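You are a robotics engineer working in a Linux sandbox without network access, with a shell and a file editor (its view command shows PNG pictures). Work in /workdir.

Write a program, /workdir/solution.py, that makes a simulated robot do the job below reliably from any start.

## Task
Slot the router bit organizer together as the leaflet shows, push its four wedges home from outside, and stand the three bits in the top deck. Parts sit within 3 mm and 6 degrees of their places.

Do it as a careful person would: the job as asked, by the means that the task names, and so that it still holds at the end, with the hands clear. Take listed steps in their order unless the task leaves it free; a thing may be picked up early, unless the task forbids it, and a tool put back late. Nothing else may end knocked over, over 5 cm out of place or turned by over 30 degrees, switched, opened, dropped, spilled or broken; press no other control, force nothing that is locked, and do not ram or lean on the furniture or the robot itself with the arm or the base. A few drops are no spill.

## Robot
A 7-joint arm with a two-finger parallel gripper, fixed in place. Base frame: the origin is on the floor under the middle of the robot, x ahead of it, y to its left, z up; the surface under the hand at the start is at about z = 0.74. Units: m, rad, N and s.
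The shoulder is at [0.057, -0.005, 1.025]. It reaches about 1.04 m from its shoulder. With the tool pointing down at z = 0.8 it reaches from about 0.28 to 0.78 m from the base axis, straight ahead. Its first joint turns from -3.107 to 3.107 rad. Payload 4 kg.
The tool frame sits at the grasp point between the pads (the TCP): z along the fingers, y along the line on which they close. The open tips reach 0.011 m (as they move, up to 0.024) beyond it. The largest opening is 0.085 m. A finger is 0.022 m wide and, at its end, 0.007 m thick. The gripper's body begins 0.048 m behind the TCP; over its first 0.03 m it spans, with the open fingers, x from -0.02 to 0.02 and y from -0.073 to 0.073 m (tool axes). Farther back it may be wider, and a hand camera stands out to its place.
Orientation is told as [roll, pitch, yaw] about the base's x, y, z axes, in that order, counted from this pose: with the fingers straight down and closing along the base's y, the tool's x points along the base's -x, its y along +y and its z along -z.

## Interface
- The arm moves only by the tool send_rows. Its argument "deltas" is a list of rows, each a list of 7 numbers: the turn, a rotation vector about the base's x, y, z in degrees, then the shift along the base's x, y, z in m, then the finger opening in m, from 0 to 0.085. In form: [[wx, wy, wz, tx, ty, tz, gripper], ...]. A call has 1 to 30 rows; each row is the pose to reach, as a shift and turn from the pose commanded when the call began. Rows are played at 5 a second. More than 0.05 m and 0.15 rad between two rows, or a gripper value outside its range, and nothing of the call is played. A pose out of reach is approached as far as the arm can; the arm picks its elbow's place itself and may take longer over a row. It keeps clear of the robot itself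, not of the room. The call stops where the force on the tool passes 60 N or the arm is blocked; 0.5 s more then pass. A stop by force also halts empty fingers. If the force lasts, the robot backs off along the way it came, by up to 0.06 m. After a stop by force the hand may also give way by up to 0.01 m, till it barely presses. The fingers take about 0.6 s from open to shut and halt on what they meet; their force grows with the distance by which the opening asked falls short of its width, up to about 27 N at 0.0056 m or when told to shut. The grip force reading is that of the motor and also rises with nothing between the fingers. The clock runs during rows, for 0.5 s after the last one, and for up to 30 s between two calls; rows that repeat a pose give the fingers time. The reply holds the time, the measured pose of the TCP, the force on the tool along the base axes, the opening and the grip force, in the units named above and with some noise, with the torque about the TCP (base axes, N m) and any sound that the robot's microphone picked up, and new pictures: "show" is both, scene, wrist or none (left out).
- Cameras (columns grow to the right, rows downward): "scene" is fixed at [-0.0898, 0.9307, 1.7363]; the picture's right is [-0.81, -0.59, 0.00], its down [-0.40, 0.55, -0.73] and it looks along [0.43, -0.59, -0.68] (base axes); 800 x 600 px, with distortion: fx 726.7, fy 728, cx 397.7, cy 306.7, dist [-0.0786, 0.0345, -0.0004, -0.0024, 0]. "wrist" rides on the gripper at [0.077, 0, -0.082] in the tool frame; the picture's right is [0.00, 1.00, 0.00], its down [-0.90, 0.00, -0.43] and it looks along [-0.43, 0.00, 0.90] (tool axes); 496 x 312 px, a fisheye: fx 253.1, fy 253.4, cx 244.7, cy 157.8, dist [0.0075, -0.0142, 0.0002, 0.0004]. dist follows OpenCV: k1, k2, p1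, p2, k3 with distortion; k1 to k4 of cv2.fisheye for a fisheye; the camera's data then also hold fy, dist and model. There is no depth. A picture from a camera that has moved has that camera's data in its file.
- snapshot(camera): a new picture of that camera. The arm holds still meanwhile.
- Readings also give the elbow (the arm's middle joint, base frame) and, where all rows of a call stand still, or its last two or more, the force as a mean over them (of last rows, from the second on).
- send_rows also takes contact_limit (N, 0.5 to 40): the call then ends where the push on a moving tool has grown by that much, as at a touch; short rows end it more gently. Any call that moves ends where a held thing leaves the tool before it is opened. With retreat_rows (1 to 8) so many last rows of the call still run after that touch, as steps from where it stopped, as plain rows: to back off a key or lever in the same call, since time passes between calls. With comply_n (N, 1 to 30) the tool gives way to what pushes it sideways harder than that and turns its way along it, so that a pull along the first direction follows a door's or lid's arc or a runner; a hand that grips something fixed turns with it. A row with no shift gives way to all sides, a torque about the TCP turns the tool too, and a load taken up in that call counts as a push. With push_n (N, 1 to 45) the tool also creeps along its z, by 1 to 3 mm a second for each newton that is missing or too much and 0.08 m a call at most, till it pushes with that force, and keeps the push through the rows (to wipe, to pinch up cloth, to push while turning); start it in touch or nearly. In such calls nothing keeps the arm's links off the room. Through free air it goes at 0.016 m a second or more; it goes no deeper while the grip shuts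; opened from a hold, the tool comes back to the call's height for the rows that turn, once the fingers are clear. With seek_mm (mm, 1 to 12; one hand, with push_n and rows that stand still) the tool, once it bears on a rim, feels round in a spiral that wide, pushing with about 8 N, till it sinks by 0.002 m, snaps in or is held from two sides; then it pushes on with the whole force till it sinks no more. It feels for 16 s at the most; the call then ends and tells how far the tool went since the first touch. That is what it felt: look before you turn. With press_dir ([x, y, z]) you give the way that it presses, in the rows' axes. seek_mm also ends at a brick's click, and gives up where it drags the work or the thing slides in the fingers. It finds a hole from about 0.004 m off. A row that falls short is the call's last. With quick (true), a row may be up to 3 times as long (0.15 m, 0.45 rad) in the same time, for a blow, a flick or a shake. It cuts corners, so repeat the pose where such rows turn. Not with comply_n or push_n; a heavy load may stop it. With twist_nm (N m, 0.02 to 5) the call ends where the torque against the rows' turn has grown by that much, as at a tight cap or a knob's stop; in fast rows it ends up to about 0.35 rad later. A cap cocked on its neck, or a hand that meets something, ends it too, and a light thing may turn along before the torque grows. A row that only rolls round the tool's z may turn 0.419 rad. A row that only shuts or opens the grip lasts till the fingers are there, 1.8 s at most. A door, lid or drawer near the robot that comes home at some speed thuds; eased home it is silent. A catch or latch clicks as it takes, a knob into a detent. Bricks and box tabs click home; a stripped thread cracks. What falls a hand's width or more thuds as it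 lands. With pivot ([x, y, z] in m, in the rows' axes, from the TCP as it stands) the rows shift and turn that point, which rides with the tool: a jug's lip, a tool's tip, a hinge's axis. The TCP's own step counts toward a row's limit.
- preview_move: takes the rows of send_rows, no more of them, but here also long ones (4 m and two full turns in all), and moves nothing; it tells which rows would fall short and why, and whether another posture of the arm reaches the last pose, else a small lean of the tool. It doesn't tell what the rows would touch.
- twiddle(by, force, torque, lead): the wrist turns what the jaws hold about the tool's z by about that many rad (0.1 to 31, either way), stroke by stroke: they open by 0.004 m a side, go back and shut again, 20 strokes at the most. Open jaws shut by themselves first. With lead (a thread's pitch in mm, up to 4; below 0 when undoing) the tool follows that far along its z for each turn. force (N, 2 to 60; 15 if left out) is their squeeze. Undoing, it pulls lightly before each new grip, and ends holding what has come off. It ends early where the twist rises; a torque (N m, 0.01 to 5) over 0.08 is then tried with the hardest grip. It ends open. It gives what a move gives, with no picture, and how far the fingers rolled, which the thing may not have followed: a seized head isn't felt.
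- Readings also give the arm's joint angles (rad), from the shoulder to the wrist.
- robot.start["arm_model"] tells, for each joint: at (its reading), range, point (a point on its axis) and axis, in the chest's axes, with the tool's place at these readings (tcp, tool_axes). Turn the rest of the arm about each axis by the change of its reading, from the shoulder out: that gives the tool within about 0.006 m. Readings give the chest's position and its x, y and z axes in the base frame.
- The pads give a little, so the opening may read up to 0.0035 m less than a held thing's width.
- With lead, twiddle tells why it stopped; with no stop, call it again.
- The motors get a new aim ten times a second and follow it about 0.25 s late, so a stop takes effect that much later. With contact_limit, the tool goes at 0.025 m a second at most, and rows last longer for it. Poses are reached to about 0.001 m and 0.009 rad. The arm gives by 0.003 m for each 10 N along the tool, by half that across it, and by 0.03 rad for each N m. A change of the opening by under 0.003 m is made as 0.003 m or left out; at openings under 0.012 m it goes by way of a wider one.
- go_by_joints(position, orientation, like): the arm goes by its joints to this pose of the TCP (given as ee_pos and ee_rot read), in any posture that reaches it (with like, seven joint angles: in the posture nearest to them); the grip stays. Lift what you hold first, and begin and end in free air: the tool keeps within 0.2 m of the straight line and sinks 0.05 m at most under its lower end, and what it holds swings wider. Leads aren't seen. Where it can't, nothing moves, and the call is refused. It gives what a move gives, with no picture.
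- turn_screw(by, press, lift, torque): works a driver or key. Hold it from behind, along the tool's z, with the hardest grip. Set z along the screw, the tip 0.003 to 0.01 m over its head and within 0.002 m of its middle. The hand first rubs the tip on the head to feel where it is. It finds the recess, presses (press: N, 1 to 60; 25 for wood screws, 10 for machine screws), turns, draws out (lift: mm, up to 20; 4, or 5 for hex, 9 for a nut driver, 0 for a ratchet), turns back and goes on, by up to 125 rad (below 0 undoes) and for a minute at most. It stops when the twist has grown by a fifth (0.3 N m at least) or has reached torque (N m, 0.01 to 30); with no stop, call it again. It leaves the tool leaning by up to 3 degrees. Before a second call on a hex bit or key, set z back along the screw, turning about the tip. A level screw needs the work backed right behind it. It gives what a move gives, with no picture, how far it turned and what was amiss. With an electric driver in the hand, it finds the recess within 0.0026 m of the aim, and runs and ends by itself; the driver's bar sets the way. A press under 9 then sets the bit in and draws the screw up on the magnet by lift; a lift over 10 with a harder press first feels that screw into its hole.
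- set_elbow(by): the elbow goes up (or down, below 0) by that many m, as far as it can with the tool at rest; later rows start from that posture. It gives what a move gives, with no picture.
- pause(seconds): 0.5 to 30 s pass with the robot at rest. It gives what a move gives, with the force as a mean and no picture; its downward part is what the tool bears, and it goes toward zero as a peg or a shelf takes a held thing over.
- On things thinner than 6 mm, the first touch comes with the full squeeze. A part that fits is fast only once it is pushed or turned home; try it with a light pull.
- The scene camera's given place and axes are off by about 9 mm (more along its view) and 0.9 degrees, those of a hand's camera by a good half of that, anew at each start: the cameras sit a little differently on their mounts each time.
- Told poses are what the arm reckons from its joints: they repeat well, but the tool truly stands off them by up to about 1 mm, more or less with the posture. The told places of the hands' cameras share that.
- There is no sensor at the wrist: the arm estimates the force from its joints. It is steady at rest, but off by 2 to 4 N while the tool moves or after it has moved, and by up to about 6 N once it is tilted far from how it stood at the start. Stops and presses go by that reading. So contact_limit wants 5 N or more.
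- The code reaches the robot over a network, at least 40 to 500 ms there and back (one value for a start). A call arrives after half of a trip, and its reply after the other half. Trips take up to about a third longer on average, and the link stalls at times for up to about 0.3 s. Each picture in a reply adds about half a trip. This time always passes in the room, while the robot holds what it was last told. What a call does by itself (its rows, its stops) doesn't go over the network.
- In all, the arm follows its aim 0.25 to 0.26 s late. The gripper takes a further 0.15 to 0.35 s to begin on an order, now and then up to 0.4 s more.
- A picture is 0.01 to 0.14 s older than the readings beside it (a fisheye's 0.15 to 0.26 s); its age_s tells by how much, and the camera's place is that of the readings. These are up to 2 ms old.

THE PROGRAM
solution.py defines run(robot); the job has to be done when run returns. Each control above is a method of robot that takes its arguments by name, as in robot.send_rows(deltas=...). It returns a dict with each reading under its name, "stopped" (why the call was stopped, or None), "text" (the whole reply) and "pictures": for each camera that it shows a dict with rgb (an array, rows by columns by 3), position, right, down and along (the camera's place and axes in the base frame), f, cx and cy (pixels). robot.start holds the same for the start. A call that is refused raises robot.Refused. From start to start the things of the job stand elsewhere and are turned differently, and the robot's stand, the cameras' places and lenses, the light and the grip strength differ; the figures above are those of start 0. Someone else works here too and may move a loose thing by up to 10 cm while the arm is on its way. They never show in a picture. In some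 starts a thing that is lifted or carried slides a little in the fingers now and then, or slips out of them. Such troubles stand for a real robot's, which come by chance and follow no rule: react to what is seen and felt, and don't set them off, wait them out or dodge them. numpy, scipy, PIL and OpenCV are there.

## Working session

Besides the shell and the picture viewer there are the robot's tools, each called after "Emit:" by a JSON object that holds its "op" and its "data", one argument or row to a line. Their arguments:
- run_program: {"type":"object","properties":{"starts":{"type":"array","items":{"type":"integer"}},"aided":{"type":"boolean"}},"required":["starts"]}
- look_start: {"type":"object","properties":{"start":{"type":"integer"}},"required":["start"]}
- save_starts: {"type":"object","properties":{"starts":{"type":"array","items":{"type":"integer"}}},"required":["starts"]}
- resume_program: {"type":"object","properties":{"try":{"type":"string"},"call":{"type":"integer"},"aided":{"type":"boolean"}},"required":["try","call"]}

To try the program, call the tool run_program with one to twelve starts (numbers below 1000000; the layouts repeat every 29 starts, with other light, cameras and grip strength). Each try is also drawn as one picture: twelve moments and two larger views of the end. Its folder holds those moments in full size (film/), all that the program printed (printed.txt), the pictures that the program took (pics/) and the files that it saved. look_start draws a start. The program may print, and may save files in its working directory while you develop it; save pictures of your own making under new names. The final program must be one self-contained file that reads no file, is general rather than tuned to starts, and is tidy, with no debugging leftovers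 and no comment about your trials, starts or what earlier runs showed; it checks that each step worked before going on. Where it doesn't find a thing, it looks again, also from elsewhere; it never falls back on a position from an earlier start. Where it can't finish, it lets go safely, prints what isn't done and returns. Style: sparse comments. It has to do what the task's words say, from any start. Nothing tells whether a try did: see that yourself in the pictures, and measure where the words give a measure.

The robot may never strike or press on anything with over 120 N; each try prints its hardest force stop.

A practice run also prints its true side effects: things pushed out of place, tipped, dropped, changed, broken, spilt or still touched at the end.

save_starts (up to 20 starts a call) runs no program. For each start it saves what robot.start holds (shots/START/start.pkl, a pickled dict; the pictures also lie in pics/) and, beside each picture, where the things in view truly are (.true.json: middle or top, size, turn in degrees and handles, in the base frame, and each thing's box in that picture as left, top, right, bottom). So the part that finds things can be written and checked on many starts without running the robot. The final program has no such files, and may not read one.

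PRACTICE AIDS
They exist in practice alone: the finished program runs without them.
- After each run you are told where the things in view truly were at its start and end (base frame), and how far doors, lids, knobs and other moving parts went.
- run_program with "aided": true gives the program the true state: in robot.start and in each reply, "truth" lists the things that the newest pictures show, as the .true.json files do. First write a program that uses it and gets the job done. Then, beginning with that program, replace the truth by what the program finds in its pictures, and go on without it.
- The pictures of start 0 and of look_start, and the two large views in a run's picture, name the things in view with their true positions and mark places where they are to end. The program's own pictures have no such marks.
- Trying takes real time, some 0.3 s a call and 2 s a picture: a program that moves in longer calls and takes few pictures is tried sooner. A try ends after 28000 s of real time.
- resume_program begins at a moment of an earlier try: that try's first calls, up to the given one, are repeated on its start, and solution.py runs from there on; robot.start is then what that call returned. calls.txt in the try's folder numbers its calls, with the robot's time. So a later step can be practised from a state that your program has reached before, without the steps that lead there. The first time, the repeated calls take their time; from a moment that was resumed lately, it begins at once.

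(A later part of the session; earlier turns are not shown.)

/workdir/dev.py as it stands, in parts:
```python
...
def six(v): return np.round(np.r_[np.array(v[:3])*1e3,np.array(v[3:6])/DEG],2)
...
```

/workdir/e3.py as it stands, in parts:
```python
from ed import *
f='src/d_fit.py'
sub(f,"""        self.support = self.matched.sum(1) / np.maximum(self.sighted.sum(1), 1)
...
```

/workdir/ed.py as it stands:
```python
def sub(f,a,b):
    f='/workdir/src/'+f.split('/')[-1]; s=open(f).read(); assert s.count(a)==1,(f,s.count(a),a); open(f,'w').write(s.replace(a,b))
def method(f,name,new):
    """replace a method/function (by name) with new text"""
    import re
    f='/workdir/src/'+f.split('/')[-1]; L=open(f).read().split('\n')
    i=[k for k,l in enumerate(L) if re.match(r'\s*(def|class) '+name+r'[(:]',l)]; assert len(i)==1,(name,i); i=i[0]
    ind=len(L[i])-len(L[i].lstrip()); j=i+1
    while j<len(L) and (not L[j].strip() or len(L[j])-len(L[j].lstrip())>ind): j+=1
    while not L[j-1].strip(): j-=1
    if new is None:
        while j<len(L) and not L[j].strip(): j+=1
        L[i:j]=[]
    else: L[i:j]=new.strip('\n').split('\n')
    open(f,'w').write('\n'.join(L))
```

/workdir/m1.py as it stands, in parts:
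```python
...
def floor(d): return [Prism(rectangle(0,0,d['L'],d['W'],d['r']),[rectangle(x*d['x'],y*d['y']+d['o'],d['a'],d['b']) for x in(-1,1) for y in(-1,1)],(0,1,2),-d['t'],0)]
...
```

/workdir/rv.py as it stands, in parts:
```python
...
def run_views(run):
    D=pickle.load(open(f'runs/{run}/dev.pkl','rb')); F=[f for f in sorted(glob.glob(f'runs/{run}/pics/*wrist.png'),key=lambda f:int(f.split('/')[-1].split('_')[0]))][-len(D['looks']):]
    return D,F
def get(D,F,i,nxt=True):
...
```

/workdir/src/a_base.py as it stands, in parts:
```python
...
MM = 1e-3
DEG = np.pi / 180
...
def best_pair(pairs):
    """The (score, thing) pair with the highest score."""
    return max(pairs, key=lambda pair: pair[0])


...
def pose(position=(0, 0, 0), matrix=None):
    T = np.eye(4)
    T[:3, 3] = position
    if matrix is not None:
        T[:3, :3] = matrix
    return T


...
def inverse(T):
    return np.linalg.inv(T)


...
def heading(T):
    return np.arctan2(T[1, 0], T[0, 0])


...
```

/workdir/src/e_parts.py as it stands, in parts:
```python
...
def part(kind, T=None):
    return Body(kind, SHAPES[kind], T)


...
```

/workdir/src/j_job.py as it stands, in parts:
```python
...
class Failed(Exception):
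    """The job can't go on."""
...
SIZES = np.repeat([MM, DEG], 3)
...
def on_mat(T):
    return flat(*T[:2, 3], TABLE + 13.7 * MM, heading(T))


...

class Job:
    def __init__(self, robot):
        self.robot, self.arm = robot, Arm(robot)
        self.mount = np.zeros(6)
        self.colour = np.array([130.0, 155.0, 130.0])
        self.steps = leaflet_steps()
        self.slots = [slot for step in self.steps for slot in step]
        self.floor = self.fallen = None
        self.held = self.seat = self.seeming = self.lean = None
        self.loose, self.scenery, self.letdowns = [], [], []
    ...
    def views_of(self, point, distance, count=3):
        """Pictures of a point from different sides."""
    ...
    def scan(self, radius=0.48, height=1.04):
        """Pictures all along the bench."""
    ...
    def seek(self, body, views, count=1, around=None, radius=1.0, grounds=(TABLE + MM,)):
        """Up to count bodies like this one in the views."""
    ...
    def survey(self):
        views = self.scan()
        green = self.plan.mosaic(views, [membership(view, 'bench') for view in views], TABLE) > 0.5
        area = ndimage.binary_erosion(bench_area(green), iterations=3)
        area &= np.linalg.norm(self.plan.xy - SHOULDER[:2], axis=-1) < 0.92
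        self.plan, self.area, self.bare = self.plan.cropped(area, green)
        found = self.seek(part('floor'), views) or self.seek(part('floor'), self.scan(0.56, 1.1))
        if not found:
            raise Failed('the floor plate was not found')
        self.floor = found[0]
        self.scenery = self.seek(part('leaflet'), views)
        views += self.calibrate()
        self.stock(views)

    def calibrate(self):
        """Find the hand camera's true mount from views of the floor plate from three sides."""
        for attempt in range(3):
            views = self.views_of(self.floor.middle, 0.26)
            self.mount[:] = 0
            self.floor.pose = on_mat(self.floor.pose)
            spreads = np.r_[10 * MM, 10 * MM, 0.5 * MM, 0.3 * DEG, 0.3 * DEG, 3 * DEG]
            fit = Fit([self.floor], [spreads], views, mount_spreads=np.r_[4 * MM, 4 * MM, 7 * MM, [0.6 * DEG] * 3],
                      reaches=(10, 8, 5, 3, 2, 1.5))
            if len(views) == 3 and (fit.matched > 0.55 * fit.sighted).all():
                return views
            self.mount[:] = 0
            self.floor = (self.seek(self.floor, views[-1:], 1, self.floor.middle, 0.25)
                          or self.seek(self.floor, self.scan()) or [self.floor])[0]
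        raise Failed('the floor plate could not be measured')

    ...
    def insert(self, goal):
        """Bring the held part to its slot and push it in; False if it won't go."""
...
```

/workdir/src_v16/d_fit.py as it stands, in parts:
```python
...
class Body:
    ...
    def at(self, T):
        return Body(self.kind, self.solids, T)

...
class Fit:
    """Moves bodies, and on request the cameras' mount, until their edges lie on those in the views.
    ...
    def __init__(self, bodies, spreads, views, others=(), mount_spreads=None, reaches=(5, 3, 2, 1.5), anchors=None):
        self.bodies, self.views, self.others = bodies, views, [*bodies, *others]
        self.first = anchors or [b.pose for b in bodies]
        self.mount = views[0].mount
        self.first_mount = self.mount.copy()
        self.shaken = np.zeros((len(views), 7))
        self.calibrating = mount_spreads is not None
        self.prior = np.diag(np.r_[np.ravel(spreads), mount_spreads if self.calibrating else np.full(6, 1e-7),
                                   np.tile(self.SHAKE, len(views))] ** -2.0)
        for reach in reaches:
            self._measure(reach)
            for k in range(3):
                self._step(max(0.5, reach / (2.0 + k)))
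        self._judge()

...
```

```bash
cd /workdir && cat rv.py hook.py dev.py sv.py | head -220; ls runs | tail -30; sed -n 300,462p src/j_job.py
```

```text
from dev import *
def run_views(run):
    D=pickle.load(open(f'runs/{run}/dev.pkl','rb')); F=[f for f in sorted(glob.glob(f'runs/{run}/pics/*wrist.png'),key=lambda f:int(f.split('/')[-1].split('_')[0]))][-len(D['looks']):]
    return D,F
def get(D,F,i,nxt=True):
    l=D['looks'][i]; p=json.load(open(F[i][:-3]+'json')); p['rgb']=cv2.imread(F[i])[:,:,::-1].copy()
    n=D['looks'][min(i+1,len(F)-1)] if nxt else l
    v=View(p,np.array(n['mount'])); v.hand=l['hand']
    v.covers=[hand_body(v.hand,l['opening'],bool(l['held']))]; v.tints=tints(v,np.array(l['colour']))
    kinds=[s.kind for st in leaflet_steps() for s in st]
    built=([part('floor',np.array(n['floor']))] if n['floor'] else [])+[part(k,np.array(T)) for k,T in zip(kinds,n['slots']) if T]
    loose=[part(k,np.array(T)) for k,T in n['loose']]; sc=[part(k,np.array(T)) for k,T in n['scenery']]
    h=n['held'] if l['held'] and n['held'] else l['held']; held=[part(h[0],v.hand@np.array(h[1]))] if h else []
    return v,built,loose,sc,held
if __name__=='__main__':
    D,F=run_views(sys.argv[1]); ims=[]; sc=float(sys.argv[4]) if len(sys.argv)>4 else 1; raw=len(sys.argv)>5
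    for i in eval(sys.argv[2]):
        v,a,b,c,d=get(D,F,i); im=overlay(v,a+b+c+d,sc=sc,crop=False) if not raw else cv2.resize(v.rgb[::-1,::-1,::-1],None,fx=sc,fy=sc,interpolation=cv2.INTER_CUBIC); cv2.putText(im,str(i+1),(5,20),0,.6,(0,0,255),2); ims.append(im)
    grid(ims,int(sys.argv[3]),'v/a.jpg')
import pickle, time, traceback, base64, zlib
_log = open('log.txt', 'w'); _looks = []; _states = []
np.set_printoptions(precision=2, suppress=True, linewidth=200)
def _six(v): return np.round(np.r_[np.array(v[:3]) * 1e3, np.array(v[3:6]) / DEG], 2)
_S = dict(clock=0, calls=0, job=None)
def _say(*a): print('%.0f c%d p%d' % (_S['clock'], _S['calls'], len(_looks)), *a, file=_log, flush=True)
def _state(j):
    return dict(mount=j.mount.tolist(), colour=j.colour.tolist(), floor=j.floor.pose.tolist() if j.floor else None, loose=[(b.kind, b.pose.tolist()) for b in j.loose],
                scenery=[(b.kind, b.pose.tolist()) for b in j.scenery], slots=[s.body.pose.tolist() if s.body else None for s in j.slots],
                held=(j.held.kind, j.seat.tolist()) if j.held else None, aim=j.arm.aim.tolist(), grip=j.arm.grip, calls=_S['calls'], fallen=bool(j.loose and j.fallen is j.loose[-1]),
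                area=None if j.area is None else (j.plan.xy[0, 0].tolist(), j.plan.xy[-1, -1].tolist(), *[base64.b64encode(zlib.compress(m.tobytes())).decode() for m in (j.area, j.bare)]))
def _restore(j, s):
    j.mount[:] = s['mount']; j.colour = np.array(s['colour']); j.floor = part('floor', np.array(s['floor']))
    j.loose = [part(k, np.array(T)) for k, T in s['loose']]; j.scenery = [part(k, np.array(T)) for k, T in s['scenery']]
    for sl, T in zip(j.slots, s['slots']): sl.body = None if T is None else part(sl.kind, np.array(T))
    j.fallen = j.loose[-1] if s.get('fallen') else None
    j.arm.aim = np.array(s['aim']); j.arm.grip = s['grip']; _S['calls'] = s['calls']
    if s['held']: j.held = part(s['held'][0]); j.seat = np.array(s['held'][1]); j.check_hold()
    j.plan = Plan(s['area'][0], np.array(s['area'][1]) + .002, .004); j.area, j.bare = [np.frombuffer(zlib.decompress(base64.b64decode(m)), bool).reshape(j.plan.xy.shape[:2]) for m in s['area'][2:]]
class _Robot:
    def __init__(self, r): self._r = r; self.start = r.start; self.Refused = r.Refused
    def __getattr__(self, n):
        def f(**k):
            try: r = getattr(self._r, n)(**k)
            except self.Refused as e: _say('REFUSED', n, str(e)[:200]); raise
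            _S['calls'] += 1; _S['clock'] = r.get('clock', _S['clock']); _S['reply'] = r
            if 'truth' in r: _S['truth'] = r['truth']
            if n == 'go_by_joints': _say('  jump', np.array(r['joint angles']))
            t = r.get('text', '')
            if r.get('stopped'): _say('  STOP', str(r['stopped'])[:90], 'F', np.array(r['force']))
            for l in t.split('\n'):
                if any(w in l for w in ('sound', 'short', 'click', 'thud')): _say('  TEXT', l[:200])
            return r
        return f
def _wrap(cls, name, before=None, after=None):
    if not hasattr(cls, name): return
    f = getattr(cls, name)
    def g(self, *a, **k):
        x = before(self, *a, **k) if before else None
        r = f(self, *a, **k)
        if after: after(self, x, r, *a, **k)
        return r
    setattr(cls, name, g)
_fits = []
_wrap(Fit, '_judge', after=lambda f, x, r: _fits.append(f) or _fits.__delitem__(slice(0, -4)))
_wrap(Job, 'look', after=lambda j, x, v: _looks.append(dict(_state(j), area=None, hand=v.hand, truth=_S.get('truth'), opening=j.arm.opening, clock=_S['clock'])))
_wrap(Job, 'audit', lambda j: _say('AUDIT'))
def _fill0(j, slots, *a): _states.append(_state(j)); _say('FILL', len(_states) - 1, [s.name for s in slots])
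_wrap(Job, 'fill', _fill0)
def _take0(j, b, g, *a):
    T = b.pose @ g.seat; _say(' take', b.kind, (b.middle * 1e3).round(), 'cost %.1f lean %.0f open %.0f/%.0f' % (g.cost, np.arccos(-T[2, 2]) / DEG, g.opening * 1e3, g.release * 1e3), 'seat', (g.seat[:3, 3] * 1e3).round(1), '->', g.goal.slot.name if g.goal.slot else 'aside')
_wrap(Job, 'take', _take0, lambda j, x, r, *a: _say(' took', r, 'opening %.1f' % (j.arm.opening * 1e3)))
_wrap(Job, 'confirm', lambda j, b, *a, **k: b.pose.copy(), lambda j, x, r, b, *a, **k: _say('  confirm', r, _six(untwist(inverse(x) @ b.pose)) if b.kind not in BITS else (b.pose - x)[:3, 3] * 1e3, 'z %.1f' % (b.cloud[:, 2].min() * 1e3)))
#_wrap(Job, 'watch_hold', lambda j, *a: j.seat.copy(), lambda j, x, r, *a: _say('  hold', r, _six(untwist(j.seat @ inverse(x))), _fits[-1].support))
_wrap(Job, 'track', lambda j, *a, **k: j.floor.pose.copy(), lambda j, x, r, v, focus=(), *a, **k: _say('  track', r, _six(untwist(inverse(x) @ j.floor.pose)), *[_six(untwist(inverse(j.floor.pose @ s.place) @ s.body.pose)) for s in focus if s.body]))
_wrap(Job, 'refind', after=lambda j, x, r, b, *a, **k: _say('  refind', b.kind, r, (b.middle * 1e3).round(), b.pose[2, :3]))
_wrap(Job, 'travel', after=lambda j, x, r, T, *a, **k: (not r) and _say('  TRAVEL FAILED', T[:3, 3]))
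_wrap(Job, 'survey', after=lambda j, x, r: _say('survey', _six(j.mount), [b.kind for b in j.bodies]))
Job.note = lambda j, *a, **k: _say('  ', *a, *['%s %s' % (n, np.round(np.array(v) * 1e3, 2)) for n, v in k.items()], 'F', j.arm.force)
_run = run
def run(robot):
    t0 = time.time()
    try:
        if 'RESUME' in globals():
            Job.survey = lambda j: _restore(j, RESUME)
        _run(_Robot(robot))
    except Exception:
        _say(traceback.format_exc()); print(traceback.format_exc()[-200:])
    _say('END real %.0f cpu %.0f' % (time.time() - t0, time.process_time()))
    pickle.dump(dict(looks=_looks, states=_states), open('dev.pkl', 'wb'))
import glob,pickle,json,sys,time
import os
for f in sorted(glob.glob('/workdir/'+os.environ.get('SRC','src')+'/[a-y]_*.py')): exec(compile(open(f).read(),f,'exec'))
from show import grid
np.set_printoptions(precision=4,suppress=True,linewidth=160)
def overlay(view,bodies,others=(),sc=2,crop=True,pad=14):
    im=cv2.resize(view.rgb[:,:,::-1],None,fx=sc,fy=sc,interpolation=cv2.INTER_CUBIC); al=[]
    for b in bodies:
        P,uv,n=outline(b,view,[*bodies,*others]); al.append(uv)
        for u in uv: cv2.circle(im,tuple(np.round(((u+.5)*sc-.5)*16).astype(int)),10,(255,0,255),-1,cv2.LINE_AA,4)
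    al=np.vstack(al) if al else []
    if crop and len(al):
        a=np.maximum(al.min(0)-pad,0)*sc; b=(al.max(0)+pad)*sc; im=im[int(a[1]):int(b[1]),int(a[0]):int(b[0])]
    return im[::-1,::-1].copy() if view.fisheye else im
def six(v): return np.round(np.r_[np.array(v[:3])*1e3,np.array(v[3:6])/DEG],2)
from geo import gridded
def rect(v,T,xr,yr,res,step=.01):
    xs=np.arange(xr[0],xr[1],res); ys=np.arange(yr[1],yr[0],-res); P=apply(T,np.stack(np.broadcast_arrays(xs[None],ys[:,None],0.),-1)); uv=v.project(P).astype(np.float32)
    im=cv2.remap(v.rgb,uv,None,cv2.INTER_CUBIC)
    return gridded(im,xr,yr,res,step) if step else im[:,:,::-1].copy()
NAMES={'organizer floor':'floor','stepped cheek':'cheek','notched rail':'rail','drilled deck':'deck','locking wedge':'wedge','red router bit':'red bit','yellow router bit':'yellow bit','blue router bit':'blue bit'}
def from_truth(t):
    k=NAMES[t['name']]; b=part(k); T=flat(*t['centre'],t['yaw']*DEG); b.pose=T@pose(-(b.low+b.high)/2); return b
def load(run):
    L=pickle.load(open(run+'/log.pkl','rb')); return L
SURVEYS=[1,2,3,4,6,8,13,15,17,20,25,26]
def fit_dims(fn,d,T,views,others=(),S=np.r_[3*MM,3*MM,.3*MM,.1*DEG,.1*DEG,2*DEG],reaches=(5,3,2),n=4,sig=3.):
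    b=Body('x',fn(d),T)
    for it in range(n):
        b.solids=fn(d); f=Fit([b],[S],views,others,reaches=reaches)
        keys=list(d); P0=b.solids[0].points; tree=cKDTree(P0); D=[]
        for key in keys:
            e=dict(d); e[key]+=.001; P1=fn(e)[0].points
            if len(P1)!=len(P0): e[key]-=.002; D.append((P0-fn(e)[0].points)/.001)
            else: D.append((P1-P0)/.001)
        D=np.array(D); Js=[];rs=[]; nv=len(views)
        for mk in f.marks:
            i,j,pts,_,nr,noise,_,gl=mk; miss,q,seat=f._misses(mk); sl=pixel_slopes(f.views[j],q,nr); own=sl@seat[:3,:3]
            J=np.zeros((len(pts),len(keys)+6+7*nv)); J[:,:len(keys)]=np.einsum('knd,nd->nk',D[:,tree.query(pts)[1]],own)
            J[:,len(keys):len(keys)+6]=np.c_[own,np.cross(pts,own)]; o=len(keys)+6+7*j; J[:,o:o+7]=np.c_[-sl,-np.cross(q,sl),-gl]
            w=1/(1+(miss/(reaches[-1]*.4))**2)/noise; Js.append(J*w[:,None]); rs.append(miss*w)
        J=np.vstack(Js);r=np.concatenate(rs); H=J.T@J+np.diag(np.r_[[sig]*len(keys),S,np.tile(Fit.SHAKE,nv)]**-2.)
        g=J.T@r; g[len(keys)+6:]+=f.shaken.ravel()/np.tile(Fit.SHAKE,nv)**2
        dx=-np.linalg.solve(H,g); sd=np.sqrt(np.diag(np.linalg.inv(H)))
        for key,x in zip(keys,dx): d[key]+=x
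    print(f.support,b.pose[:3,3],heading(b.pose)/DEG,' '.join('%s=%.2f(%.2f)'%(key,d[key],s) for key,s in zip(keys,sd))); return b
def mkview(l,mount):
    v=View(l[1],mount); v.hand=l[2]
    v.covers=[Body('hand',[block(*(b.T/MM+[-2,2])) for b in gripper(l[3])[:9]],l[2])]
    g=bench_colour(v); v.tints=tints(v,g if g is not None else np.array([130,155,130])); return v
from rv import *
exec(open('hook.py').read().split('class _Robot')[0].replace("open('log.txt', 'w')","None"))
class R: start=dict(ee_rot=[0,0,0],ee_pos=[.5,0,1],force=[0,0,0],opening=.085,stopped=None,**{'joint angles':[0]*7})
def setup(run):
    D,F=run_views(run); s=D['states'][0]; j=Job(R()); _restore(j,s); 
    n=int([l for l in open(f'runs/{run}/log.txt') if 'survey' in l][0].split()[2][1:])
    views=[get(D,F,i)[0] for i in range(n)]
    for v in views: v.mount=j.mount
    j.loose=[]; return j,views,D
def truths(run):
    D,F=run_views(run); T={}
    for l in D['looks'][:9]:
        for t in l['truth'] or []:
            if t['name'] in NAMES: T[(t['name'],tuple(np.round(t['centre'],2)))]=t
    return list(T.values())
if __name__=='__main__':
    j,views,D=setup(sys.argv[1]); j.scenery=[]
    racked = group([part('rack')] + [part('cheek', shift(x, 0, 0.014)) for x in (-0.03, 0.03)])
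    for b in (racked,part('rail'),part('yellow bit')):
        for sc,seen in search(b,views,j.besides(b),j.plan,j.area,3,(TABLE+MM,)):
            im=[evidence(v,b.kind,j.besides(b)) for v in views]; f=Fit([seen],[resting(seen)],views,j.besides(b),reaches=(2,1.5))
            print(b.kind,round(sc,2),(seen.pose[:3,3]*1e3).round(),round(heading(seen.pose)/DEG),'ov %.2f'%overlap(seen,views,im),f.matched[0],f.sighted[0])
    cv2.imwrite('v/b.png',np.uint8(j.area)*120+np.uint8(j.bare)*100)
017_start31
017_start34
017_start36
017_start37
017_start38
017_start39
017_start44
017_start49
017_start53
017_start55
017_start57
018_start58
018_start59
018_start60
018_start61
018_start62
018_start63
018_start64
018_start65
019_start61
020_start66
020_start67
020_start68
020_start69
020_start70
020_start71
020_start72
020_start73
020_start74
020_start75
            body.pose = change @ body.pose

    def relocate(self):
        """Find the organizer again after it has been shifted."""
        views = self.views_of(self.floor.middle, 0.3)
        if not self.track(views):
            views += self.scan()
            score, seen = hunt(self.floor, views, self.loose + self.scenery, self.floor.middle, 0.3)
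            T = min((on_mat(seen.pose) @ half for half in HALF_TURNS), key=lambda T: apart(T, self.floor.pose)[1])
            self.carry_along(T if score > 0.3 else self.floor.pose)
            if not self.track(self.views_of(self.floor.middle, 0.3)):
                raise Failed('the organizer was lost from sight')

    def frame(self, slot):
        """The floor plate's pose as the places that this slot bears on tell it."""
        if not slot.parents:
            return self.floor.pose
        points = np.array([np.r_[parent.place[0, 3] if len(slot.parents) > 1 else slot.place[0, 3], slot.place[1:3, 3]]
                           for parent in slot.parents])
        back = inverse(self.floor.pose)
        true = np.array([apply(back @ parent.body.pose @ inverse(parent.place), point)
                         for parent, point in zip(slot.parents, points)])
        yaw = np.arctan2(*(true[-1] - true[0])[1::-1]) if len(points) > 1 else 0
        return self.floor.pose @ flat(*true.mean(0), yaw) @ pose(-points.mean(0))

    # ------------------------------------------------------------ holding

    def check_hold(self):
        if self.held:
            self.held.pose = self.arm.pose @ self.seat
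            if self.arm.opening < 0.005 or 'left the tool' in (self.arm.stopped or ''):
                raise Slipped(f'the {self.held.kind} slipped')

    def fit_held(self, view, seat, spreads, frame=np.eye(4)):
        """How clearly the held part shows near a seat, and its change from there (tool frame)."""
        held = Body(self.held.kind, [Placed(solid, inverse(frame) @ seat) for solid in self.held.solids], view.hand @ frame)
        fit = Fit([held], [spreads], [view], self.built, reaches=(4, 2.5, 1.5))
        return fit.clarity[0, 0], inverse(view.hand) @ held.pose @ inverse(frame)

    def watch_hold(self, view, pushed=False):
        """Follow the part where it has slid down the pads, or turned on them under a push; False if it's not made out.

        A wedge shows too little between the fingers; its height is felt instead.
        """
        if self.held.kind == 'wedge':
            return True
        large, now = self.held.radius > 0.05, downward(view.hand)
        pads = shift(z=0.012)
        starts = [(pads, np.eye(4), GRIPPED, 0.02 if pushed else 0.06)]
        starts += [(pads @ turn(EY, lean), shift(z=slide * MM), SLIDING, 0) for slide in range(3, 49 if large else 16, 3)
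                   for lean in np.linspace(now, self.lean, 1 + int(abs(now - self.lean) / 0.25))]
        starts += [(pads, turn(EY, angle * DEG), PIVOTING, 0) for angle in range(-14, 15, 2) if pushed and large]
        trials = []
        for frame, move, spreads, bonus in starts:
            start = frame @ move @ inverse(frame)
            score, change = self.fit_held(view, start @ self.seeming, spreads, frame)
            trials.append((score + bonus, twist(untwist(change @ start) * IN_PLANE)))
        score, change = best_pair(trials)
        self.note('inhand', d=untwist(change) / SIZES / 1e3, s=np.array([trials[0][0], score]) / 1e3)
        if score > SURE and moved(change @ self.seat, self.seat, self.held) > 1.8 * MM:
            self.note('SLID')
            self.seat, self.seeming = change @ self.seat, change @ self.seeming
        self.check_hold()
        return score > SURE

    def stand_off(self, T, opening, offsets):
        """Go to the first free one of some places beside and behind a hand pose."""
        room = Room(self.bodies)
        stands = [(T @ shift(y=y, z=-back), width) for y, back in offsets for width in (OPEN, max(0.06, opening))]
        free = (stand for stand in stands if posture(stand[0])[1] > 0.1 and room.hand_gap(stand[:1], stand[1], 0.01) > 0.007)
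        return self.travel(*next(free, (backed(T, BACK), opening)))

    def approach(self, body, grasp):
        """Look at a body from the side and from above; the views, or None if it has to be planned for anew."""
        planned, views = body.pose, []
        for offsets in (ASIDE, [(0, BACK)]):
            if not self.stand_off(body.pose @ grasp.seat, grasp.opening, offsets):
                return None
            views.append(self.look())
            if not self.confirm(body, views, lookalikes(body)):
                self.letdowns.append(body.middle)
                self.refind(body)
                return None
            if moved(planned, body.pose, body) > 0.008:
                return None
        return views

    def reach_in(self, T, opening):
        arm = self.arm
        arm.fingers(opening)
        if arm.glide(backed(T, 0.03), contact_limit=10):
            arm.glide(T, 0.005, contact_limit=8)
        return apart(arm.pose, T)[0] < 3 * MM

    def back_out(self, opening):
        self.arm.fingers(opening)
        self.arm.glide(backed(self.arm.aim, BACK), 0.012)

    def take(self, body, grasp):
        """Grip a body and lift it; False if it has to be planned for anew."""
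        arm = self.arm
        views = self.approach(body, grasp)
        if not views:
            return False
        hand = body.pose @ grasp.seat
        if self.reach_in(hand, grasp.opening) and self.confirm(body, views + [self.look()]):
            offset = untwist(inverse(arm.pose) @ body.pose @ grasp.seat) * IN_PLANE
            arm.fingers(0)
            if -0.004 < arm.opening - grasp.width < 0.002:
                self.held, self.seat, self.lean = body, twist(offset) @ inverse(grasp.seat), downward(arm.pose)
                score, change = self.fit_held(self.look(), self.seat, IN_HAND)
                self.note('gripped', d=untwist(change) / SIZES / 1e3, s=score / 1e3)
                if score > 0.3:
                    self.seeming, self.seat = change @ self.seat, twist(untwist(change) * (1 - IN_PLANE)) @ self.seat
                    self.loose.remove(body)
                    self.letdowns.clear()
                    arm.nudge(0.025 * EZ, 0.008)
                    self.check_hold()
                    return True
                self.held = None
        body.missed.append(hand)
        self.back_out(grasp.opening)
        return False

    def let_go(self, opening):
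        self.check_hold()
        self.loose.append(self.held)
        self.held = None
        self.back_out(opening)

    def stops(self, body, others, rest):
        """Goals that set the body down on bare bench, in all headings, near it and within easy reach."""
        plan = self.plan
        cloud = np.vstack([other.cloud[::3, :2] for other in others])
        free = self.bare & self.area & (cKDTree(cloud).query(plan.xy, distance_upper_bound=0.005)[0] > 0.005)
        space = (ndimage.distance_transform_edt(free) * plan.cell).astype(np.float32)
        way = (np.linalg.norm(plan.xy - body.middle[:2], axis=-1)
               + 3 * np.maximum(np.abs(np.linalg.norm(plan.xy, axis=-1) - 0.55) - 0.07, 0))
        for yaw in np.arange(8) * np.pi / 4:
            there = body.at(turn(EZ, yaw) @ rest)
            footprint = plan.stencil(there.cloud[:, :2] - there.middle[:2], body.radius) > 0
            clear = cv2.erode(space, footprint.astype(np.uint8))
            cost = np.where(clear > 0.008, way + 12 * np.maximum(0.045 - clear, 0), np.inf)
            for _ in range(3):
                if cost.min() < np.inf:
                    spot = plan.xy.reshape(-1, 2)[cost.argmin()]
                    cost[np.linalg.norm(plan.xy - spot, axis=-1) < 0.1] = np.inf
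                    yield Goal(pose(np.r_[spot - there.middle[:2], TABLE - there.cloud[:, 2].min()]) @ there.pose)

    def rack_stops(self, body, others):
        """Goals that stand the rail across the empty rack, where a finger has room below its notch."""
        box = np.array([[body.low, body.high]])
        return [Goal(T, seat=-14 * MM) for rack in others if rack.kind == 'rack' and rack.pose[2, 2] > 0.9
                for y, yaw in itertools.product((-0.06, 0, 0.06), np.arange(8) * np.pi / 4)
                for T in [rack.pose @ flat(0, y, 14 * MM, yaw)] if abs(np.sin(yaw)) < 0.9
                and Room([other for other in others if other is not rack]).gap(T, box, 0.01) > 0.006]

    def set_down(self, goal, opening):
        body = self.held
        self.travel(goal.before(0.035) @ inverse(self.seat))
        self.watch_hold(self.look())
        if self.arm.glide(goal.before(0.012) @ inverse(self.seat), 0.005, contact_limit=8):
            self.arm.glide(goal.before(-0.0015) @ inverse(self.seat), 0.002, contact_limit=7)
```

```bash
cd /workdir && head -5 runs/020_start75/log.txt; cat > ca.py <<'E'
from rv import *
run='020_start75'
D,F=run_views(run)
for i,l in enumerate(D['looks'][:17]):
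    print(i, six(l['mount']), None if not l['floor'] else (np.array(l['floor'])[:3,3]*1e3).round(1), None if not l['floor'] else round(heading(np.array(l['floor']))/DEG,1))
print([ (t['centre'],t['yaw']) for t in D['looks'][7]['truth'] if 'floor' in t['name']])
for a in (6,9,12):
    mount=np.zeros(6); views=[get(D,F,i)[0] for i in range(a,a+3)]
    for v in views: v.mount=mount
    fl=part('floor',on_mat(np.array(D['looks'][a]['floor'])))
    spreads = np.r_[10 * MM, 10 * MM, 0.5 * MM, 0.3 * DEG, 0.3 * DEG, 3 * DEG]
    fit = Fit([fl], [spreads], views, mount_spreads=np.r_[4 * MM, 4 * MM, 7 * MM, [0.6 * DEG] * 3], reaches=(10, 8, 5, 3, 2, 1.5))
    print(a,six(mount),(fl.pose[:3,3]*1e3).round(1),round(heading(fl.pose)/DEG,1),fit.matched/fit.sighted,fit.weakest,fit.clarity)
E
python ca.py
```

```text
11 c2 p0   jump [-0.13  0.44  0.01  1.34 -0.27  1.41  1.79]
40 c20 p8   jump [ 1.27  0.78  0.01  1.19  0.27  1.25 -1.86]
54 c28 p11   jump [ 0.84  0.81 -0.04  1.12 -0.24  1.27  1.83]
68 c36 p14   jump [ 1.27  0.78  0.02  1.19  0.26  1.24 -1.86]
68 c38 p15 survey [ 3.04  3.08 -4.49 -0.1   0.73 -0.01] ['floor', 'cheek', 'cheek', 'deck', 'deck', 'rail', 'red bit', 'yellow bit', 'blue bit', 'wedge', 'wedge', 'wedge', 'wedge', 'rack', 'block', 'leaflet']
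0 [0. 0. 0. 0. 0. 0.] None None
1 [0. 0. 0. 0. 0. 0.] None None
2 [0. 0. 0. 0. 0. 0.] None None
3 [0. 0. 0. 0. 0. 0.] None None
4 [0. 0. 0. 0. 0. 0.] None None
5 [0. 0. 0. 0. 0. 0.] None None
6 [0. 0. 0. 0. 0. 0.] [336.8 501.7 752.8] -47.7
7 [0. 0. 0. 0. 0. 0.] [336.8 501.7 752.8] -47.7
8 [0. 0. 0. 0. 0. 0.] [336.8 501.7 752.8] -47.7
9 [0. 0. 0. 0. 0. 0.] [349.3 511.7 749.1] -47.7
10 [0. 0. 0. 0. 0. 0.] [349.3 511.7 749.1] -47.7
11 [0. 0. 0. 0. 0. 0.] [349.3 511.7 749.1] -47.7
12 [0. 0. 0. 0. 0. 0.] [338.6 503.4 749.2] 132.4
13 [0. 0. 0. 0. 0. 0.] [338.6 503.4 749.2] 132.4
14 [0. 0. 0. 0. 0. 0.] [338.6 503.4 749.2] 132.4
15 [ 3.04  3.08 -4.49 -0.1   0.73 -0.01] [344.3 507.4 753.5] -47.5
16 [ 3.04  3.08 -4.49 -0.1   0.73 -0.01] [344.3 507.4 753.5] -47.5
[([0.343, 0.507, 0.748], -47.0)]
6 [-4.81  0.52 -5.01 -0.03  0.58  0.15] [337.5 501.5 753.7] -47.7 [[0.8969 0.0283 0.3798]] [[0.8762 0.01   0.219 ]] [[0.8652 0.0361 0.3454]]
9 [ 2.8   2.72 -4.45 -0.14  0.76 -0.01] [344.  507.8 753.5] -47.5 [[0.8946 0.7891 0.5117]] [[0.881  0.7201 0.1588]] [[0.8656 0.7623 0.4894]]
12 [ 3.04  3.08 -4.49 -0.1   0.73 -0.01] [344.3 507.4 753.5] 132.5 [[0.9059 0.7996 0.9008]] [[0.8898 0.7198 0.8888]] [[0.8738 0.7715 0.8679]]
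```

```bash
cd /workdir && cp -r src src_v17 && cat > /tmp/e.py <<'E'
import sys; sys.path.insert(0,'/workdir')
from ed import *
sub('d_fit.py','''        self.first_mount = self.mount.copy()
        self.shaken = np.zeros((len(views), 7))
        self.calibrating = mount_spreads is not None
''','''        self.calibrating = mount_spreads is not None
        self.first_mount = np.zeros(6) if self.calibrating else self.mount.copy()
        self.shaken = np.zeros((len(views), 7))
''')
method('j_job.py','calibrate','''    def calibrate(self):
        """Find the hand camera's true mount from views of the floor plate from three sides."""
        for attempt in range(4):
            views = self.views_of(self.floor.middle, 0.26 + 0.015 * attempt)
            if len(views) == 3:
                score, (T, mount) = best_pair(fit_mount(self.floor, views, np.r_[x, y, 0, 0, 0, 0] * MM)
                                              for x, y in itertools.product((0, -6, 6), repeat=2))
                if score > 0.55:
                    self.floor.pose, self.mount[:] = T, mount
                    return views
            self.mount[:] = 0
            self.floor = (self.seek(self.floor, views[:1], 1, self.floor.middle, 0.25)
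                          or self.seek(self.floor, self.scan()) or [self.floor])[0]
        raise Failed('the floor plate could not be measured')
''')
sub('j_job.py','''class Job:
''','''def fit_mount(floor, views, guess):
    """The floor plate's pose and the camera's mount, fitted from a guess at the mount, with their score."""
    first = views[0]
    first.mount[:] = guess
    seen = floor.at(on_mat(first.pose @ inverse(first.told) @ floor.pose))
    fit = Fit([seen], [SIZES * [10, 10, 0.5, 0.3, 0.3, 3]], views, mount_spreads=SIZES * [4, 4, 7, 0.6, 0.6, 0.6],
              reaches=(10, 8, 5, 3, 2, 1.5))
    return (fit.matched / (fit.sighted + 4)).min(), (seen.pose, first.mount.copy())


class Job:
''')
E
python /tmp/e.py; cat > ca.py <<'E'
from rv import *
import os
runs=sorted(os.path.basename(r) for r in glob.glob('runs/0*') if os.path.exists(r+'/dev.pkl') and int(os.path.basename(r)[:3])>=14)
for run in runs[int(sys.argv[1])::2]:
    try: D,F=run_views(run); n=int([l for l in open(f'runs/{run}/log.txt') if 'survey' in l][0].split()[2][1:])
    except Exception as e: continue
    if len(D['looks'])<=n or not D['looks'][0]['floor'] is None: continue
    a=next(i for i,l in enumerate(D['looks']) if l['floor'])
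    mount=np.zeros(6); views=[get(D,F,i)[0] for i in range(a,a+3)]
    for v in views: v.mount=mount
    fl=part('floor',np.array(D['looks'][a]['floor'])); t=time.time()
    res=[fit_mount(fl,views,np.r_[x,y,0,0,0,0]*MM) for x,y in itertools.product((0,-6,6),repeat=2)]
    sc,(T,m)=best_pair(res)
    print(run,n-a,'%.2f'%sc,'n_ok',sum(r[0]>sc-.05 for r in res),'first %.2f'%res[0][0],'d',six(m-np.array(D['looks'][n]['mount'])),'%.1fs'%(time.time()-t),flush=True)
E
(python ca.py 0 > o1.txt &  python ca.py 1 > o2.txt; wait); cat o1.txt o2.txt | sort | awk '{print}' | cut -c1-120 | head -90
```

```text
014_start10 3 0.89 n_ok 5 first 0.89 d [-0.  0.  0.  0. -0.  0.] 0.7s
014_start11 3 0.80 n_ok 6 first 0.79 d [-0.01  0.01 -0.01  0.    0.   -0.  ] 0.7s
014_start12 3 0.86 n_ok 7 first 0.86 d [ 0.   -0.01  0.01 -0.   -0.   -0.  ] 0.7s
014_start14 3 0.79 n_ok 4 first 0.79 d [-0. -0. -0. -0. -0. -0.] 0.8s
014_start15 3 0.78 n_ok 6 first 0.78 d [-0.01  0.    0.    0.    0.   -0.  ] 0.8s
014_start17 3 0.78 n_ok 6 first 0.77 d [ 0.02 -0.01 -0.   -0.   -0.01  0.01] 0.8s
014_start25 3 0.89 n_ok 5 first 0.88 d [ 0.03 -0.   -0.02 -0.   -0.   -0.03] 0.8s
014_start5 3 0.80 n_ok 8 first 0.79 d [-0.01 -0.03 -0.   -0.01  0.   -0.  ] 0.8s
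015_start11 3 0.79 n_ok 6 first 0.79 d [-0.02  0.01  0.01  0.    0.   -0.01] 0.8s
015_start12 3 0.86 n_ok 7 first 0.86 d [-0. -0. -0. -0.  0. -0.] 0.8s
015_start15 3 0.79 n_ok 6 first 0.79 d [-0. -0. -0. -0.  0.  0.] 0.7s
015_start17 3 0.77 n_ok 6 first 0.76 d [ 0.02 -0.02  0.   -0.   -0.    0.  ] 0.8s
015_start18 3 0.80 n_ok 5 first 0.80 d [ 0.   -0.02 -0.   -0.    0.   -0.01] 0.8s
015_start19 3 0.88 n_ok 5 first 0.88 d [-0.04  0.01 -0.    0.    0.01 -0.01] 0.8s
015_start21 3 0.84 n_ok 3 first 0.59 d [ 0.01 -0.22  0.03 -0.04 -0.03  0.07] 0.7s
015_start22 3 0.79 n_ok 4 first 0.79 d [-0.01  0.    0.01  0.    0.    0.01] 0.7s
015_start23 3 0.91 n_ok 5 first 0.90 d [ 0.01  0.    0.    0.   -0.   -0.  ] 0.7s
015_start25 3 0.89 n_ok 4 first 0.89 d [-0. -0.  0. -0.  0. -0.] 0.7s
016_start13 3 0.88 n_ok 5 first 0.88 d [ 0.07 -0.01  0.02  0.   -0.01  0.02] 0.8s
016_start15 3 0.79 n_ok 6 first 0.79 d [ 0.02  0.01 -0.    0.   -0.    0.  ] 0.7s
016_start17 3 0.77 n_ok 6 first 0.77 d [-0.  0. -0. -0.  0.  0.] 0.7s
016_start19 3 0.89 n_ok 5 first 0.89 d [ 0.01 -0.02  0.01 -0.   -0.    0.  ] 0.8s
016_start20 3 0.78 n_ok 7 first 0.78 d [ 0.1  -0.    0.02 -0.   -0.02  0.01] 0.8s
016_start23 3 0.91 n_ok 6 first 0.91 d [-0.  0. -0.  0.  0. -0.] 0.8s
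016_start24 3 0.88 n_ok 5 first 0.85 d [ 0.04 -0.03 -0.02 -0.    0.   -0.05] 0.8s
016_start26 3 0.77 n_ok 6 first 0.77 d [ 0. -0.  0. -0. -0.  0.] 0.8s
016_start27 3 0.77 n_ok 3 first 0.60 d [ 0.19  0.02 -0.11  0.   -0.02 -0.01] 0.8s
016_start28 3 0.78 n_ok 4 first 0.78 d [ 0.   -0.01  0.   -0.   -0.   -0.  ] 0.7s
017_start30 3 0.80 n_ok 5 first 0.80 d [ 0.01  0.03 -0.    0.01 -0.   -0.  ] 0.8s
017_start31 3 0.78 n_ok 5 first 0.78 d [ 0.03 -0.   -0.01 -0.   -0.01 -0.  ] 0.7s
017_start34 3 0.77 n_ok 6 first 0.77 d [-0.06 -0.03 -0.01 -0.01  0.01  0.01] 0.8s
017_start36 3 0.86 n_ok 5 first 0.85 d [ 0.01  0.01 -0.    0.   -0.    0.  ] 0.7s
017_start37 3 0.83 n_ok 6 first 0.83 d [-0.03 -0.    0.01  0.    0.01  0.  ] 0.8s
017_start38 6 0.80 n_ok 3 first 0.31 d [ 0.04 -0.56 -0.21 -0.1  -0.02  0.01] 0.8s
017_start39 3 0.86 n_ok 5 first 0.86 d [-0. -0.  0. -0.  0.  0.] 0.8s
017_start44 3 0.79 n_ok 3 first 0.76 d [ 0.13 -0.04 -0.13 -0.02 -0.02  0.02] 0.7s
017_start49 3 0.81 n_ok 7 first 0.81 d [ 0.  0.  0.  0. -0. -0.] 0.8s
017_start53 3 0.88 n_ok 3 first 0.78 d [ 0.19  0.19 -0.06  0.04 -0.03 -0.02] 0.7s
017_start55 3 0.79 n_ok 4 first 0.79 d [-0.  0.  0.  0.  0. -0.] 0.8s
017_start57 3 0.82 n_ok 5 first 0.82 d [-0. -0.  0. -0.  0. -0.] 0.7s
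018_start58 3 0.84 n_ok 5 first 0.84 d [-0.03  0.03 -0.    0.01  0.01  0.  ] 0.8s
018_start59 3 0.78 n_ok 5 first 0.78 d [ 0.02 -0.01 -0.   -0.   -0.    0.01] 0.7s
018_start60 3 0.80 n_ok 6 first 0.79 d [-0. -0.  0. -0.  0.  0.] 0.8s
018_start61 3 0.85 n_ok 4 first 0.85 d [ 0. -0.  0. -0. -0. -0.] 0.7s
018_start62 3 0.91 n_ok 4 first 0.91 d [ 0.  0. -0. -0.  0.  0.] 0.8s
018_start63 3 0.79 n_ok 7 first 0.79 d [-0.05 -0.    0.   -0.    0.01  0.  ] 0.7s
018_start64 3 0.79 n_ok 4 first 0.79 d [-0.03  0.06  0.03  0.01  0.01 -0.01] 0.7s
018_start65 3 0.88 n_ok 8 first 0.88 d [ 0.  0.  0.  0. -0. -0.] 0.7s
020_start66 3 0.86 n_ok 5 first 0.86 d [-0.  0.  0.  0. -0.  0.] 0.7s
020_start67 3 0.79 n_ok 7 first 0.79 d [-0. -0. -0. -0.  0.  0.] 0.7s
020_start68 9 0.90 n_ok 2 first 0.45 d [-0.07 -0.63  0.2  -0.1   0.03 -0.01] 0.7s
020_start69 3 0.77 n_ok 6 first 0.77 d [-0. -0. -0. -0.  0.  0.] 0.7s
020_start70 3 0.87 n_ok 5 first 0.87 d [ 0. -0.  0. -0. -0. -0.] 0.7s
020_start71 3 0.86 n_ok 6 first 0.86 d [ 0.  0. -0.  0. -0.  0.] 0.7s
020_start72 3 0.81 n_ok 7 first 0.81 d [ 0.02 -0.03 -0.01 -0.01 -0.   -0.01] 0.7s
020_start73 3 0.80 n_ok 5 first 0.79 d [ 0. -0.  0. -0. -0.  0.] 0.7s
020_start74 3 0.81 n_ok 5 first 0.80 d [ 0.   -0.06  0.02 -0.01  0.   -0.02] 0.7s
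020_start75 9 0.79 n_ok 3 first 0.03 d [-0.1  -0.07  0.04 -0.02 -0.01  0.06] 0.7s
```

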